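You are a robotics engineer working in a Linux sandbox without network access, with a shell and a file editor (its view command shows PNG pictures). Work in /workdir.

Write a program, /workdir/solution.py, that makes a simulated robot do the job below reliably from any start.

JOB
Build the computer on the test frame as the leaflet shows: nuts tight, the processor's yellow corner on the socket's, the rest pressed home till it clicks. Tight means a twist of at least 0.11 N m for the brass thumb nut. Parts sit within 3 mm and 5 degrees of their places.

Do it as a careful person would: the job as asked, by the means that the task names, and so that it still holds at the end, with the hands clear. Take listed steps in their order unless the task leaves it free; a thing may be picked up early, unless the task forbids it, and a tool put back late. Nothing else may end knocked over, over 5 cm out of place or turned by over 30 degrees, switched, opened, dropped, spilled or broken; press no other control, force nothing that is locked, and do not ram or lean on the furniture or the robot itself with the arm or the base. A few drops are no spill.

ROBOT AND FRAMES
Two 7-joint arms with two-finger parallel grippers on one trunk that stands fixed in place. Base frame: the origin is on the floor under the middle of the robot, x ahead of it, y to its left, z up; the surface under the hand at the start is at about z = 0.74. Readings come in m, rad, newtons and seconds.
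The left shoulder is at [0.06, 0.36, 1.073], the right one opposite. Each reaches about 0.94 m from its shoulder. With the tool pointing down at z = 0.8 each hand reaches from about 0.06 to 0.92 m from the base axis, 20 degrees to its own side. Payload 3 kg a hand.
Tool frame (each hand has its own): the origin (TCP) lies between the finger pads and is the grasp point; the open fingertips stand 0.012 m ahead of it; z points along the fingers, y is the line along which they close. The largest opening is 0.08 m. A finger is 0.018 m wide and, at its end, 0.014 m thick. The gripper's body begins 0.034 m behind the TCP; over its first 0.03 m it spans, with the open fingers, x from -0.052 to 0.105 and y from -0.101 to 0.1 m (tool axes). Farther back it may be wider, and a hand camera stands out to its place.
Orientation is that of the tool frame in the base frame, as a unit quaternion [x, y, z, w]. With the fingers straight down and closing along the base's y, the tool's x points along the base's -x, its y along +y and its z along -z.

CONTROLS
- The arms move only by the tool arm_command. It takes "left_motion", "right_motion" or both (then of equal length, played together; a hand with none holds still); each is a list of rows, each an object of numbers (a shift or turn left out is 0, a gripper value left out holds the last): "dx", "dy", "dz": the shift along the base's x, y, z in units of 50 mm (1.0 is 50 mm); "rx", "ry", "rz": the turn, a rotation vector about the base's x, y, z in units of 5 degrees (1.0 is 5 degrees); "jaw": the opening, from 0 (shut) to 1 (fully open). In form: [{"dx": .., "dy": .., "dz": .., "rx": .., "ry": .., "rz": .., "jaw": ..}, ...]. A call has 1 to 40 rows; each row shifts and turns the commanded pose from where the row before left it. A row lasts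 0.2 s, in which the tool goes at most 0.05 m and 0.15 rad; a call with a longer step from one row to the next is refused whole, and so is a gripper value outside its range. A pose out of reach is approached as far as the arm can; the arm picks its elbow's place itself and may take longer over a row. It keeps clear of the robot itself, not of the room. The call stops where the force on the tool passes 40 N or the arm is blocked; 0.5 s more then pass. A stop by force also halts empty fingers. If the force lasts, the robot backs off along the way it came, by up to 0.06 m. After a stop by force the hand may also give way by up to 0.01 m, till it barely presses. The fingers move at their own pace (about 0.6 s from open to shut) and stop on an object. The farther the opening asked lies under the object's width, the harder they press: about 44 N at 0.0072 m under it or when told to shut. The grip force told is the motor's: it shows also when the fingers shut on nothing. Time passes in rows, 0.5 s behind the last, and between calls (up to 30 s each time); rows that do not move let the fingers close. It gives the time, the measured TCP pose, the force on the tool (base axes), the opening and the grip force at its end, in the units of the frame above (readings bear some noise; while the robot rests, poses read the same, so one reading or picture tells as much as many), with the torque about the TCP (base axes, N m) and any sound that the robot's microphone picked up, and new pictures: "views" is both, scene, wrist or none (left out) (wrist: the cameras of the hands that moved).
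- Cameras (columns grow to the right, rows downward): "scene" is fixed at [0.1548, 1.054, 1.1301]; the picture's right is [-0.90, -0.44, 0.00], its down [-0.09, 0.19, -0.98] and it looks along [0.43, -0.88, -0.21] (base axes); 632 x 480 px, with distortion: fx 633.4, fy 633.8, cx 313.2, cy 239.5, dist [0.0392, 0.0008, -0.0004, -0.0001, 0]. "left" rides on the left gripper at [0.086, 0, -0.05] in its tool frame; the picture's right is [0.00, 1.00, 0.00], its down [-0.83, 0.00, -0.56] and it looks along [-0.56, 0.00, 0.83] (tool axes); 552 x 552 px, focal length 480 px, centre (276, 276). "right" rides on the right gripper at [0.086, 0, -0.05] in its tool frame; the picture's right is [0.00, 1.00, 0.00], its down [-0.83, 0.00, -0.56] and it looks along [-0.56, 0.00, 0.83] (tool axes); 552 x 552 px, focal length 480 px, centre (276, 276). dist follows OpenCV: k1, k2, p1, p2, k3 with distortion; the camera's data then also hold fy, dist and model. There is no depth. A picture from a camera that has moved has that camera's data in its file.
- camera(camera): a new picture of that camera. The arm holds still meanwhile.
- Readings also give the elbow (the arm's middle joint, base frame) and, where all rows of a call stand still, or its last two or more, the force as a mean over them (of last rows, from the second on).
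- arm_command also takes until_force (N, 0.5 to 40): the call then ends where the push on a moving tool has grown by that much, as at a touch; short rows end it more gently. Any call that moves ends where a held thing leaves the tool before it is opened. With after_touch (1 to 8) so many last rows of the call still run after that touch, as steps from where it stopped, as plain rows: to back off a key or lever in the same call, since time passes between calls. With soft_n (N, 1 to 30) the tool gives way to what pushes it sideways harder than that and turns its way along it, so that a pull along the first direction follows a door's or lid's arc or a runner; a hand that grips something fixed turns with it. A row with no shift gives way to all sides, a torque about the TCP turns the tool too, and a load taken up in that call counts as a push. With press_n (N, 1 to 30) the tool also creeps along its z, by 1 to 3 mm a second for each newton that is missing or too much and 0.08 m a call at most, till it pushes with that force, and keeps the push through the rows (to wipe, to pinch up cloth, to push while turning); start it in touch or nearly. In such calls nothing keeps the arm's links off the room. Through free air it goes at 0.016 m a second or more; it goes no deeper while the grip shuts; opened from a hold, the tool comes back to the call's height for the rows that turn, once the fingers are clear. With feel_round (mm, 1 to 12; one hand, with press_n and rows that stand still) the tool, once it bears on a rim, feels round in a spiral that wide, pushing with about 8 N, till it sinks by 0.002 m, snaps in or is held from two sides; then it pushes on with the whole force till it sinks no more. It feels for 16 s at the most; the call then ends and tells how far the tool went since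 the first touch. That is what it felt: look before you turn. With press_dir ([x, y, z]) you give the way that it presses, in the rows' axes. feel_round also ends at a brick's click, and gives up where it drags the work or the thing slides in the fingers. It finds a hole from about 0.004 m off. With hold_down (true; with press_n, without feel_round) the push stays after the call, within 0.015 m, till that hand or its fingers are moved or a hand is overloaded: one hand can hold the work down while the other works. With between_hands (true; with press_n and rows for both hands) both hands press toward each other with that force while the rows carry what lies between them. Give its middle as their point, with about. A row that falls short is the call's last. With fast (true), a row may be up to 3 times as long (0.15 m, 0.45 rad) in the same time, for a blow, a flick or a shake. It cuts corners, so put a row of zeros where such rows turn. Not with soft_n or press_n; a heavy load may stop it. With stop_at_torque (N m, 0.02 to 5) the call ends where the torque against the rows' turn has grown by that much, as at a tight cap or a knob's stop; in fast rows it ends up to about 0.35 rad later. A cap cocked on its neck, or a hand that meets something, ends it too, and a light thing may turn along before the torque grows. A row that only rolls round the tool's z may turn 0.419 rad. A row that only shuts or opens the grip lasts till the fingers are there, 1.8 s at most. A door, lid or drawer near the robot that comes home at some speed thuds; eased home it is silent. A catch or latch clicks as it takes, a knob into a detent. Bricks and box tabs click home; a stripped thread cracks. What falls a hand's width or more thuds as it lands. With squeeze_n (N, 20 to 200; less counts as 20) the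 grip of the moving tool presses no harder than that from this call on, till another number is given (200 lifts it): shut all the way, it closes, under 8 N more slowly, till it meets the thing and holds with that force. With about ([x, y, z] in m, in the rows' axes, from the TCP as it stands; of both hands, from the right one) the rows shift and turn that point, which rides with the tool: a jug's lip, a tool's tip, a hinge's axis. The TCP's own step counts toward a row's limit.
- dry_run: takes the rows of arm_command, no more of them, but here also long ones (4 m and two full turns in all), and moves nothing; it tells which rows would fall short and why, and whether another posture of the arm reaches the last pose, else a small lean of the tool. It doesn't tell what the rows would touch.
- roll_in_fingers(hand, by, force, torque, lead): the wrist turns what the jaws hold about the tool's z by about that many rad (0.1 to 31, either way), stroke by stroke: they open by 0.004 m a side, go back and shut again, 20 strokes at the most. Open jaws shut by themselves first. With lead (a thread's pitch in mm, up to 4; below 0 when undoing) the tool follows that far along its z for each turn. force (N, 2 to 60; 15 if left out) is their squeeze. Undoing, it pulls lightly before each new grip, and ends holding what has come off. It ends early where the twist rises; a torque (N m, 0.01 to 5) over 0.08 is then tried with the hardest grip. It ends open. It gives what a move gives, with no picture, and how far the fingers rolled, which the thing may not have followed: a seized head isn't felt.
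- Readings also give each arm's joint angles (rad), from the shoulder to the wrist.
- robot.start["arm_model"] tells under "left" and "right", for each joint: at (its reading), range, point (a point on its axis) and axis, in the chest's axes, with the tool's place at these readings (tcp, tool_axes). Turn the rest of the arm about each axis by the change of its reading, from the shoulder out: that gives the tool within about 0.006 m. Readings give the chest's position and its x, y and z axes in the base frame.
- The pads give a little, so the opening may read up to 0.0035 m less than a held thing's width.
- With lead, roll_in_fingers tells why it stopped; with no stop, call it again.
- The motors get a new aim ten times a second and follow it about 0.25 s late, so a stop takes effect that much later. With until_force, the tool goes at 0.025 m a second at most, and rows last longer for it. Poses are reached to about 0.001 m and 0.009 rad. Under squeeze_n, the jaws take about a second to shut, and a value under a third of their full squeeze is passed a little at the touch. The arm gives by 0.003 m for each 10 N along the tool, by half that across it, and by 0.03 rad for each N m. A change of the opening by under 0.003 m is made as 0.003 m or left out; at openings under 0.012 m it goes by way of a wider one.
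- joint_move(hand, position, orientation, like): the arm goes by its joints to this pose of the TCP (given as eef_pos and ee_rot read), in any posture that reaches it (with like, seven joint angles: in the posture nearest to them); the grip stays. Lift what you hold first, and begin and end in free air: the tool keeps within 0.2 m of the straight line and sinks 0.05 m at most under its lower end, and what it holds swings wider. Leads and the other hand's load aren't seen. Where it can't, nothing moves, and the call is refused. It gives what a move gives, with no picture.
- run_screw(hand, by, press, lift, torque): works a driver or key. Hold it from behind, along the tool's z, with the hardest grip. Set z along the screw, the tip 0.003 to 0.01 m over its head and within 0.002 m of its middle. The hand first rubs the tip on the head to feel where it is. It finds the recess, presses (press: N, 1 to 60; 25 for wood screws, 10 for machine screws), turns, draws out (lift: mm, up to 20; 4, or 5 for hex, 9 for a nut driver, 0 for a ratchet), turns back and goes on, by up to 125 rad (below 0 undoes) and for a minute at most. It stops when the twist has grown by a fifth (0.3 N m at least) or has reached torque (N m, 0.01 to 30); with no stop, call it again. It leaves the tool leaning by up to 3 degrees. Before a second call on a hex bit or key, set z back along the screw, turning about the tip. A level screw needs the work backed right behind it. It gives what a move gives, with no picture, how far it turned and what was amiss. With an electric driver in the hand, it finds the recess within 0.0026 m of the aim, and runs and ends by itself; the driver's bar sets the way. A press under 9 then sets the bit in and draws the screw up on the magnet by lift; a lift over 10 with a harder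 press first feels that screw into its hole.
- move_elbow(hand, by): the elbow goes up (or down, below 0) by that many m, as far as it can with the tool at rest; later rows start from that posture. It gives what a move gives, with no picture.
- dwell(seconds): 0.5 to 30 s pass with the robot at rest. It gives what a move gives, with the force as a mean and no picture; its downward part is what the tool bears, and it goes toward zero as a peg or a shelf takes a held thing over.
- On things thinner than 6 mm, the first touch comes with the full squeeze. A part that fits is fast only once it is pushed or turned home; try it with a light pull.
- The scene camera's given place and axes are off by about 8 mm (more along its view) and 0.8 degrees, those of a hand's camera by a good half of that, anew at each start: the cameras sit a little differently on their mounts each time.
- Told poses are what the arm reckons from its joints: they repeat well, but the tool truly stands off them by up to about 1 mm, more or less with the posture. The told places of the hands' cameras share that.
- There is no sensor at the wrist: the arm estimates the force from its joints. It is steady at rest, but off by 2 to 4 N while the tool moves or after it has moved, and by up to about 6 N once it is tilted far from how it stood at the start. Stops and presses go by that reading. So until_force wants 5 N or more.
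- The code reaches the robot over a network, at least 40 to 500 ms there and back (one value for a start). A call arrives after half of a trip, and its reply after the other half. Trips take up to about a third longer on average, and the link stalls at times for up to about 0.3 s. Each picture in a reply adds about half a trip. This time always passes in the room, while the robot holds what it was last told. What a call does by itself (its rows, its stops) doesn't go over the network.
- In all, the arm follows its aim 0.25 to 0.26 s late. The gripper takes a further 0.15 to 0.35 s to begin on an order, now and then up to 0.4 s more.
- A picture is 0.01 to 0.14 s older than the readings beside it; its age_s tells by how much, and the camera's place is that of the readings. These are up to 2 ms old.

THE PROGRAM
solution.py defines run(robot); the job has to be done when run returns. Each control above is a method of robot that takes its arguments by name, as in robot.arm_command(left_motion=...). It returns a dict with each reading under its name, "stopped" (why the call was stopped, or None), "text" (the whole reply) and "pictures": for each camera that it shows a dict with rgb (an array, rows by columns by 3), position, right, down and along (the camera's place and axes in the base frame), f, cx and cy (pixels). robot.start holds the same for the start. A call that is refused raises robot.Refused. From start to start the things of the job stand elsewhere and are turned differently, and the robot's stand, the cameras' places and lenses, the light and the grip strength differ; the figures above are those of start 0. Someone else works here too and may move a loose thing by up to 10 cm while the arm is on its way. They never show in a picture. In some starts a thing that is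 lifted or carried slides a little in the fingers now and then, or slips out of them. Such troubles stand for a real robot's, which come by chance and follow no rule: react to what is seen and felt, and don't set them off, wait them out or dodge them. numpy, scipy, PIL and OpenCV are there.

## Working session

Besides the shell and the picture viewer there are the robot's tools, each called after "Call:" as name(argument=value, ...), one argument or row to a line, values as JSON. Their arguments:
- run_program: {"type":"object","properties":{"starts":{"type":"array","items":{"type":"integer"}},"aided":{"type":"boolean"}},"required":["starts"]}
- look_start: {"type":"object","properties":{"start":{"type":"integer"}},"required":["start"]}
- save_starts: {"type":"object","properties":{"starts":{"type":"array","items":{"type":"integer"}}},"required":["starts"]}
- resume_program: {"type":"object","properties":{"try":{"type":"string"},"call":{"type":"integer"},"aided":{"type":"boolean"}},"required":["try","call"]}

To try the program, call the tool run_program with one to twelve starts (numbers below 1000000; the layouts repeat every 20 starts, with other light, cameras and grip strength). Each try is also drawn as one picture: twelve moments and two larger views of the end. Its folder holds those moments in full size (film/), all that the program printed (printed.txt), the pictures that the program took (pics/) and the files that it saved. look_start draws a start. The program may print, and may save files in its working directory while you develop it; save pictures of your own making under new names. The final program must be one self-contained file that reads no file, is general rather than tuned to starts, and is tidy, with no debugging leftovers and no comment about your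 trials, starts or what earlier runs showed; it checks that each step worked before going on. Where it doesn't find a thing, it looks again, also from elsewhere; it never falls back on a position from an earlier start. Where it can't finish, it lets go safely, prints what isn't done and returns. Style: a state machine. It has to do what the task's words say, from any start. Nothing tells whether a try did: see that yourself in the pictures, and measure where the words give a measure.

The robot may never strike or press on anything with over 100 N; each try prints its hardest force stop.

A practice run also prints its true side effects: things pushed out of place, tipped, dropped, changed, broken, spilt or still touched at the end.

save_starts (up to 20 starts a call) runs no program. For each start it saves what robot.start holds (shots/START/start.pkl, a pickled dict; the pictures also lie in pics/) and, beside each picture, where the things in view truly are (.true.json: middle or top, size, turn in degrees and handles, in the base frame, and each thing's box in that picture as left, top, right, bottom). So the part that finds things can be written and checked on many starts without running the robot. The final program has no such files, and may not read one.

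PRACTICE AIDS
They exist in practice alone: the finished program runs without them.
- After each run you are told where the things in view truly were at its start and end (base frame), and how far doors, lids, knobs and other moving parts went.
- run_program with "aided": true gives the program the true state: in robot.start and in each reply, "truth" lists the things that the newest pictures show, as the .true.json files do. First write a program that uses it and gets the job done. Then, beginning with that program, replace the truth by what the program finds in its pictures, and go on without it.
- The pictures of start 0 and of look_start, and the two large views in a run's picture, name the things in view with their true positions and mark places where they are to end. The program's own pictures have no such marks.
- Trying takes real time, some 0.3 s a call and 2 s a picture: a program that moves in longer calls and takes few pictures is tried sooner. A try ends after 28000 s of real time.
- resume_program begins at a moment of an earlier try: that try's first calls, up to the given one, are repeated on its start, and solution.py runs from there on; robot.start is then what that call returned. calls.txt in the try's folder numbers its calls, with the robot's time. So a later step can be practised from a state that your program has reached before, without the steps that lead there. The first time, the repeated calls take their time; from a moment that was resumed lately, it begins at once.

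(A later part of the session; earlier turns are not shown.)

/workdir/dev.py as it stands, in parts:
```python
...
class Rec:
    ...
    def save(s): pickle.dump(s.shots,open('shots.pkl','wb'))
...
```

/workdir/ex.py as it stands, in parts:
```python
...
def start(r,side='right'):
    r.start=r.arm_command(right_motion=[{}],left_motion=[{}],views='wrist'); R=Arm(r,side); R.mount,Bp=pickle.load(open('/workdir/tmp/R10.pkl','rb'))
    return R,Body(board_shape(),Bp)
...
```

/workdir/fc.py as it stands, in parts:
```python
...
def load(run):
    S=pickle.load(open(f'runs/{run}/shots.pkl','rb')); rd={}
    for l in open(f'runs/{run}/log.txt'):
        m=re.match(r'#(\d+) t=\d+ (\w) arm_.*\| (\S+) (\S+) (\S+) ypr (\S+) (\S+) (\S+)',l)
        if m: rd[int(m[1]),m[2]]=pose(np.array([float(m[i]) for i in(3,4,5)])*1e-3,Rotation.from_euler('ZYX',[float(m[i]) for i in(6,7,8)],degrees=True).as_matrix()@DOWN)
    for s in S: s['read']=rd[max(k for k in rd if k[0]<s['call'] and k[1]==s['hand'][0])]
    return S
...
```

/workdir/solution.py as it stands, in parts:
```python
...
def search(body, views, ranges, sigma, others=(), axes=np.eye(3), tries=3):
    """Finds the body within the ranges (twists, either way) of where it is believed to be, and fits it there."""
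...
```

View /workdir/m1027.png

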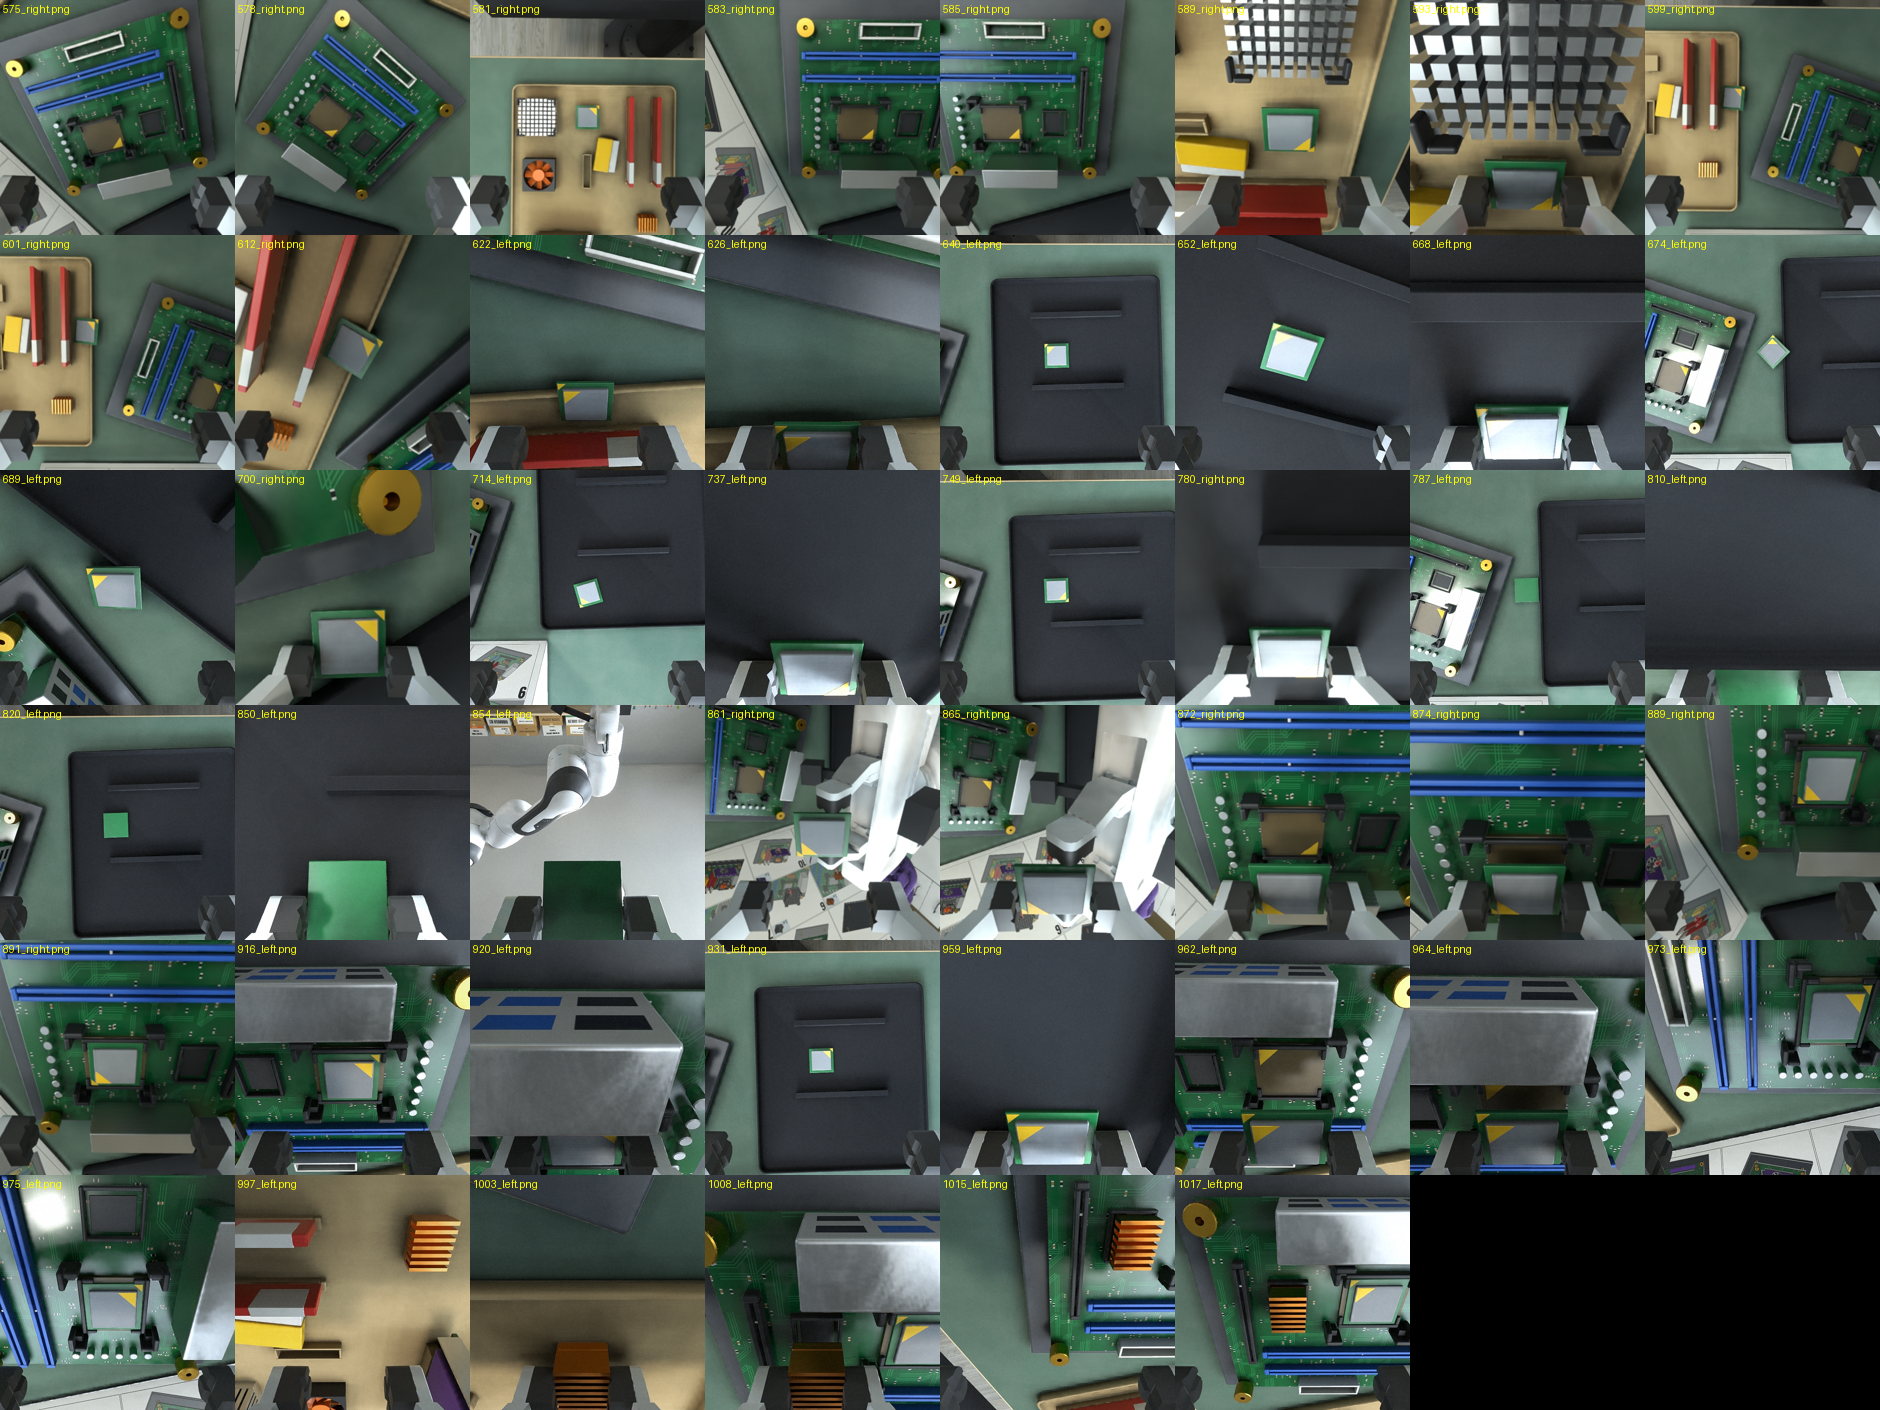

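Call:
run_program(
  starts=[1062,1076],
)

```text
start 1062: the program ran to its end; ended at 2377 s after 920 calls; force stops 0; side effects: none; picture: runs/047_start1062/film.png
truly, at the start (base frame, m): test frame middle [0.588, 0.04, 0.758], turned -161.0 degrees; mainboard middle [0.554, 0.315, 0.77], turned -93.0 degrees; processor middle [0.501, -0.275, 0.755], turned -97.0 degrees; brass thumb nut middle [0.689, 0.398, 0.752], turned -93.0 degrees; brass thumb nut middle [0.686, 0.343, 0.752], turned -93.0 degrees; brass thumb nut middle [0.682, 0.288, 0.752], turned -93.0 degrees; brass thumb nut middle [0.679, 0.233, 0.752], turned -93.0 degrees; processor heat sink middle [0.492, -0.35, 0.762], turned -97.0 degrees; processor fan middle [0.581, -0.361, 0.751], turned -97.0 degrees; copper chipset cooler middle [0.677, -0.202, 0.752], turned -97.0 degrees; yellow power module middle [0.613, -0.264, 0.75], turned 72.0 degrees; red memory module middle [0.55, -0.176, 0.761], turned -97.0 degrees; red memory module middle [0.545, -0.215, 0.761], turned -97.0 degrees; purple graphics card middle [0.689, -0.335, 0.78], turned -97.0 degrees; black mainboard tray middle [0.585, 0.334, 0.746], turned -93.0 degrees; beige component tray middle [0.592, -0.277, 0.749], turned -97.0 degrees
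truly, at the end (base frame, m): test frame middle [0.588, 0.041, 0.758], turned -161.0 degrees; mainboard middle [0.588, 0.041, 0.781], turned -71.0 degrees; brass thumb nut middle [0.539, -0.057, 0.774], turned -138.0 degrees; brass thumb nut middle [0.685, -0.008, 0.774], turned -124.0 degrees; brass thumb nut middle [0.636, 0.138, 0.774], turned -124.0 degrees; brass thumb nut middle [0.49, 0.089, 0.774], turned -64.0 degrees; processor heat sink middle [0.602, 0.067, 0.792], turned -71.0 degrees; processor fan middle [0.602, 0.067, 0.812], turned -71.0 degrees; copper chipset cooler middle [0.547, 0.049, 0.775], turned -71.0 degrees; yellow power module middle [0.612, -0.03, 0.783], turned 108.0 degrees; red memory module middle [0.609, 0.016, 0.783], turned -71.0 degrees; red memory module middle [0.616, -0.005, 0.783], turned -71.0 degrees; purple graphics card middle [0.518, 0.022, 0.803], turned -72.0 degrees; beige component tray middle [0.592, -0.277, 0.749], turned -97.0 degrees; black mainboard tray middle [0.585, 0.334, 0.746], turned -93.0 degrees
Fitted: mainboard.
Fitted: thumb nut.
Fitted: thumb nut.
Fitted: thumb nut.
Fitted: thumb nut.
Fitted: processor.
Fitted: chipset cooler.
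Fitted: heat sink.
Trouble in pick: the fan is not where it was.
Fitted: fan.
Fitted: power module.
Fitted: memory module.
Fitted: memory module.
Fitted: graphics card.
The computer is built.

start 1076: the program ran to its end; ended at 2952 s after 939 calls; force stops 1, the hardest at 40 N; side effects: none; picture: runs/047_start1076/film.png
truly, at the start (base frame, m): test frame middle [0.639, -0.02, 0.758], turned 172.0 degrees; mainboard middle [0.608, 0.249, 0.77], turned -92.0 degrees; processor middle [0.55, -0.306, 0.755], turned -87.0 degrees; brass thumb nut middle [0.741, 0.334, 0.752], turned -92.0 degrees; brass thumb nut middle [0.739, 0.279, 0.752], turned -92.0 degrees; brass thumb nut middle [0.737, 0.224, 0.752], turned -92.0 degrees; brass thumb nut middle [0.735, 0.169, 0.752], turned -92.0 degrees; processor heat sink middle [0.555, -0.38, 0.762], turned -87.0 degrees; processor fan middle [0.645, -0.376, 0.751], turned -87.0 degrees; copper chipset cooler middle [0.711, -0.202, 0.752], turned -87.0 degrees; yellow power module middle [0.676, -0.254, 0.75], turned 9.0 degrees; red memory module middle [0.58, -0.199, 0.761], turned -87.0 degrees; red memory module middle [0.583, -0.239, 0.761], turned -87.0 degrees; purple graphics card middle [0.746, -0.33, 0.78], turned -87.0 degrees; black mainboard tray middle [0.638, 0.267, 0.746], turned -92.0 degrees; beige component tray middle [0.64, -0.291, 0.749], turned -87.0 degrees
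truly, at the end (base frame, m): test frame middle [0.637, -0.019, 0.758], turned 172.0 degrees; mainboard middle [0.637, -0.018, 0.781], turned -98.0 degrees; brass thumb nut middle [0.55, -0.084, 0.774], turned -110.0 degrees; brass thumb nut middle [0.703, -0.105, 0.774], turned -73.0 degrees; brass thumb nut middle [0.724, 0.047, 0.774], turned -129.0 degrees; brass thumb nut middle [0.571, 0.068, 0.774], turned -122.0 degrees; processor heat sink middle [0.662, -0.001, 0.792], turned -98.0 degrees; processor fan middle [0.662, -0.001, 0.812], turned -98.0 degrees; copper chipset cooler middle [0.604, 0.007, 0.775], turned 82.0 degrees; yellow power module middle [0.627, -0.092, 0.783], turned -98.0 degrees; red memory module middle [0.645, -0.049, 0.783], turned -98.0 degrees; red memory module middle [0.642, -0.071, 0.783], turned -98.0 degrees; purple graphics card middle [0.566, -0.004, 0.803], turned -98.0 degrees; black mainboard tray middle [0.638, 0.267, 0.746], turned -92.0 degrees; beige component tray middle [0.64, -0.291, 0.749], turned -87.0 degrees
Fitted: mainboard.
Fitted: thumb nut.
Fitted: thumb nut.
Trouble in inspect: there is no free way for the left hand.
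Trouble in inspect: there is no free way for the left hand.
Trouble in inspect: there is no free way for the left hand.
Fitted: thumb nut.
Fitted: thumb nut.
Fitted: processor.
Fitted: chipset cooler.
Fitted: heat sink.
Trouble in pick: the fan is not where it was.
Fitted: fan.
Fitted: power module.
Fitted: memory module.
Fitted: memory module.
Fitted: graphics card.
The computer is built.
```

```bash
cd /workdir && cat > ver.py <<'EOF'
import glob,json,re,numpy as np,cv2
from PIL import Image, ImageDraw
# true end poses: board (x,y,yaw), then sink, cooler, power, ram1, ram2, gpu (x,y)
T={1003:((.483,-.064,-78),(.501,-.04),(.444,-.052),(.498,-.138),(.501,-.091),(.506,-.114),(.411,-.075)),
1006:((.408,-.158,-83),(.428,-.135),(.37,-.142),(.417,-.232),(.423,-.186),(.426,-.209),(.336,-.163)),
1012:((.457,-.003,-76),(.473,.022),(.417,.008),(.475,-.075),(.476,-.029),(.482,-.051),(.386,-.017)),
1017:((.456,-.005,-72),(.471,.021),(.416,.003),(.48,-.076),(.477,-.03),(.485,-.052),(.386,-.024)),
1020:((.689,-.006,-90),(.711,.014),(.653,.014),(.689,-.081),(.701,-.036),(.701,-.059),(.616,-.003)),
1027:((.468,-.013,-109),(.495,-.001),(.44,.017),(.444,-.084),(.47,-.046),(.463,-.067),(.401,.014)),
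1034:((.39,-.119,-99),(.415,-.103),(.358,-.094),(.378,-.193),(.397,-.152),(.394,-.173),(.319,-.104)),
1049:((.442,-.015,-103),(.468,-.001),(.411,.012),(.425,-.088),(.447,-.047),(.442,-.07),(.372,.005)),
1062:((.588,.041,-71),(.602,.067),(.547,.049),(.612,-.03),(.609,.016),(.616,-.005),(.518,.022)),
1076:((.637,-.018,-98),(.662,-.001),(.604,.007),(.627,-.092),(.645,-.049),(.642,-.071),(.566,-.004))}
seats=np.array([(-20,22),(-20,-36),(75,0),(31,12),(53,12),(-2.7,-72.2)])
num=lambda f:int(re.search(r'/(\d+)_\w+\.png',f)[1])
def rect(f,b,z,c,half,S):
    j=json.load(open(f[:-4]+'.json')); a=np.radians(b[2]); R=np.array([[np.cos(a),-np.sin(a)],[np.sin(a),np.cos(a)]])
    u,v=np.meshgrid(np.linspace(-half,half,S),np.linspace(half,-half,S))
    P=np.dstack([(np.dstack([u+c[0],v+c[1]])/1000)@R.T+b[:2],np.full_like(u,z)])-j['position']
    d=P@j['along']; X=j['f']*(P@j['right'])/d+j['cx']; Y=j['f']*(P@j['down'])/d+j['cy']
    ok=((X>0)&(X<552)&(Y>0)&(Y<470)&(d>0)).mean()
    return ok,d.mean(),X.astype('f4'),Y.astype('f4')
S=180; im=Image.new('RGB',(10*S,6*S))
for i,(s,t) in enumerate(T.items()):
    b=np.array(t[0]); a=np.radians(b[2]); R=np.array([[np.cos(a),-np.sin(a)],[np.sin(a),np.cos(a)]])
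    e=np.linalg.norm((np.array(t[1:])-b[:2])@R*1000-seats,axis=1); print(s,'off seat mm',e.round(1))
    fs=sorted(glob.glob(f'runs/04[567]_start{s}/pics/*_left.png')+glob.glob(f'runs/04[567]_start{s}/pics/*_right.png'),key=num)
    bare=cpu=None
    for f in fs:
        ok,d,X,Y=rect(f,b,0.771,(-20,22),26,S)
        if ok<1 or d>0.26: continue
        p=cv2.remap(np.array(Image.open(f).convert('RGB')),X,Y,1); h=cv2.cvtColor(p,cv2.COLOR_RGB2HSV)
        yel=((h[...,0]>15)&(h[...,0]<35)&(h[...,1]>130)&(h[...,2]>110))[20:-20,20:-20].mean()
        mid=h[70:110,70:110].reshape(-1,3)
        if 0.015<yel<0.12 and mid[:,2].std()<18:
            if np.median(mid[:,1])<55: cpu=(f,p)
            elif bare is None and np.median(mid[:,0])<30: bare=(f,p)
    row=[bare,cpu]
    for c in ((77,77),(-77,77),(-77,-77),(77,-77)):
        best=None
        for f in fs:
            ok,d,X,Y=rect(f,b,0.780,c,22,S)
            if ok<1 or d>0.26: continue
            p=cv2.remap(np.array(Image.open(f).convert('RGB')),X,Y,1); h=cv2.cvtColor(p,cv2.COLOR_RGB2HSV)
            if ((h[...,0]>12)&(h[...,0]<35)&(h[...,1]>90))[60:120,60:120].mean()>0.6: best=(f,p)
        row.append(best)
    for k,x in enumerate(row):
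        if x:
            q=Image.fromarray(x[1]); ImageDraw.Draw(q).text((2,2),f'{s} #{num(x[0])}',fill=(255,255,255)); im.paste(q,(i*S,k*S))
im.save('ver.png')
EOF
OMP_NUM_THREADS=1 timeout 200 python3 ver.py; cat src/*.py | cmp - solution.py && echo same
```

```text
1003 off seat mm [0.7 0.4 0.9 0.8 0.7 1.6]
1006 off seat mm [0.8 0.6 0.5 1.5 0.4 1.1]
1012 off seat mm [0.6 0.4 0.8 1.2 0.7 0.9]
1017 off seat mm [0.3 0.4 0.9 0.8 1.2 0.9]
1020 off seat mm [0.  0.  0.  1.  0.  0.9]
1027 off seat mm [0.4 0.8 0.4 0.8 0.9 1. ]
1034 off seat mm [0.3 0.6 0.3 0.5 0.5 1. ]
1049 off seat mm [0.5 0.7 0.2 0.9 0.7 1.2]
1062 off seat mm [0.3 0.9 0.4 0.6 0.6 2.1]
1076 off seat mm [0.5 0.2 0.5 1.4 1.3 1.3]
same
```

View /workdir/ver.png

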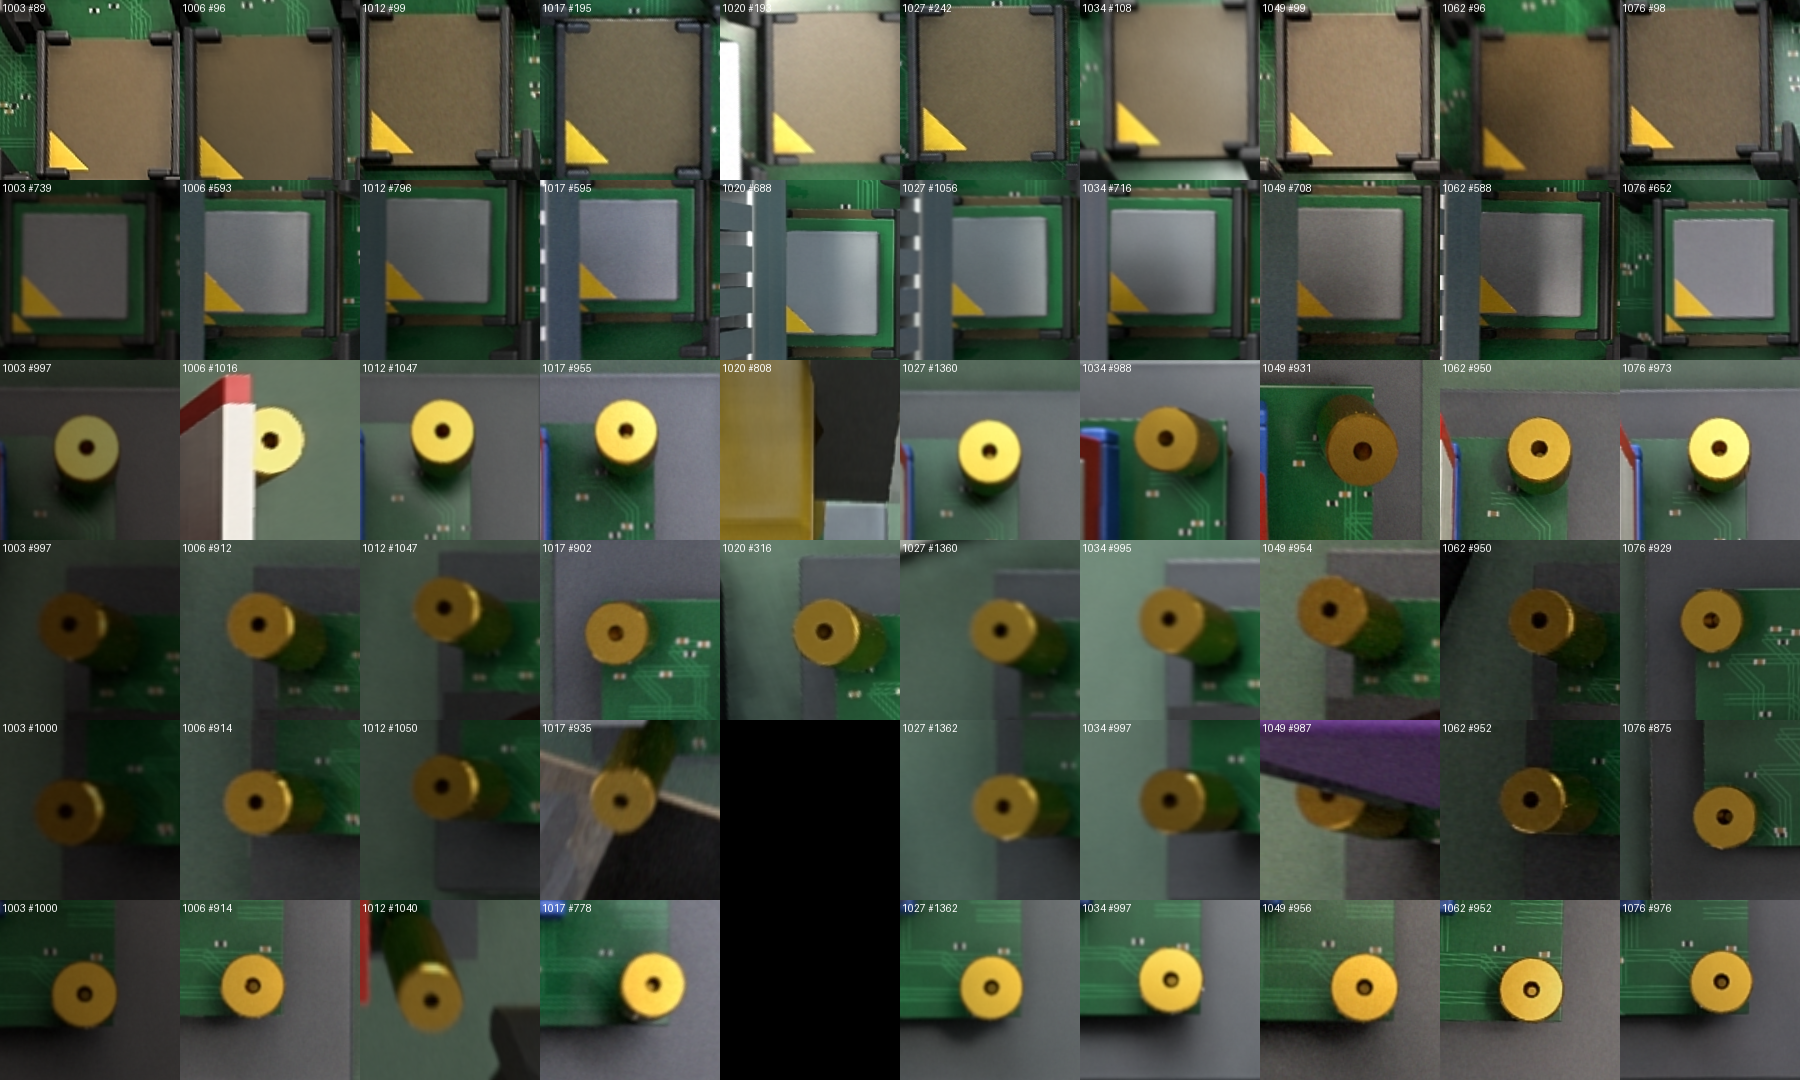

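```bash
cd /workdir && cat > ver2.py <<'EOF'
import glob,re
from PIL import Image, ImageDraw
num=lambda f:int(re.search(r'/(\d+)_\w+\.png',f)[1])
def pics(s): return sorted(glob.glob(f'runs/04[567]_start{s}/pics/*_left.png')+glob.glob(f'runs/04[567]_start{s}/pics/*_right.png'),key=num)
def sheet(name,sel,W,S):
    im=Image.new('RGB',(W*S,((len(sel)+W-1)//W)*S))
    for i,f in enumerate(sel):
        p=Image.open(f).convert('RGB').resize((S,S)); ImageDraw.Draw(p).text((3,3),re.search(r'start(\d+)',f)[1]+' '+f.split('/')[-1],fill=(255,255,0)); im.paste(p,((i%W)*S,(i//W)*S))
    im.save(name)
sheet('m1020.png',pics(1020)[-10:],5,330)
def between(s,a,b):
    L=open(glob.glob(f'runs/04[567]_start{s}/calls.txt')[0]).read().splitlines()
    return L
sheet('m1012.png',[f for f in pics(1012) if 400<num(f)<620][:40],10,180)
EOF
OMP_NUM_THREADS=1 timeout 100 python3 ver2.py
```

```text
(no output)
```

View /workdir/m1020.png

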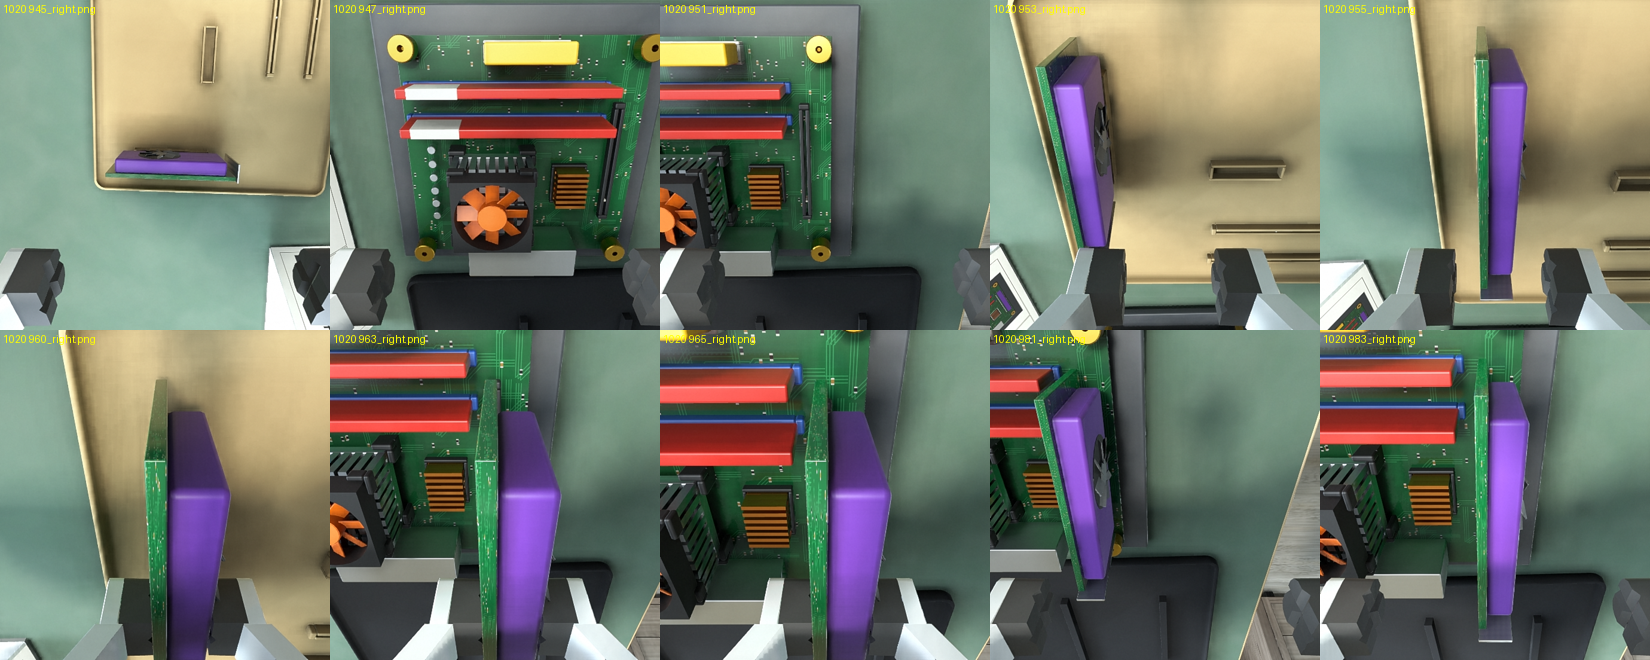

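View /workdir/m1012.png

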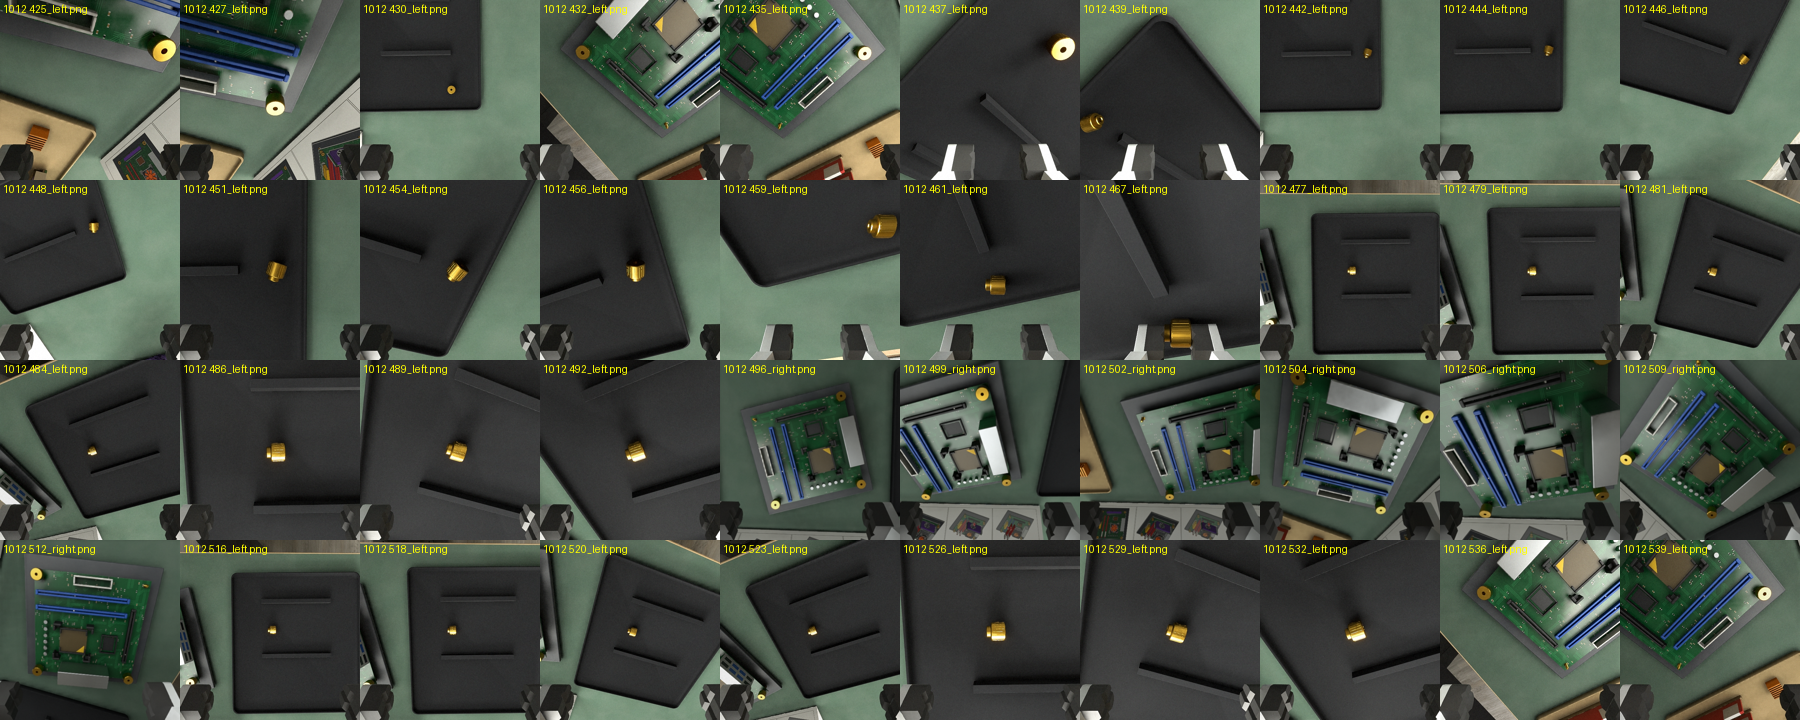

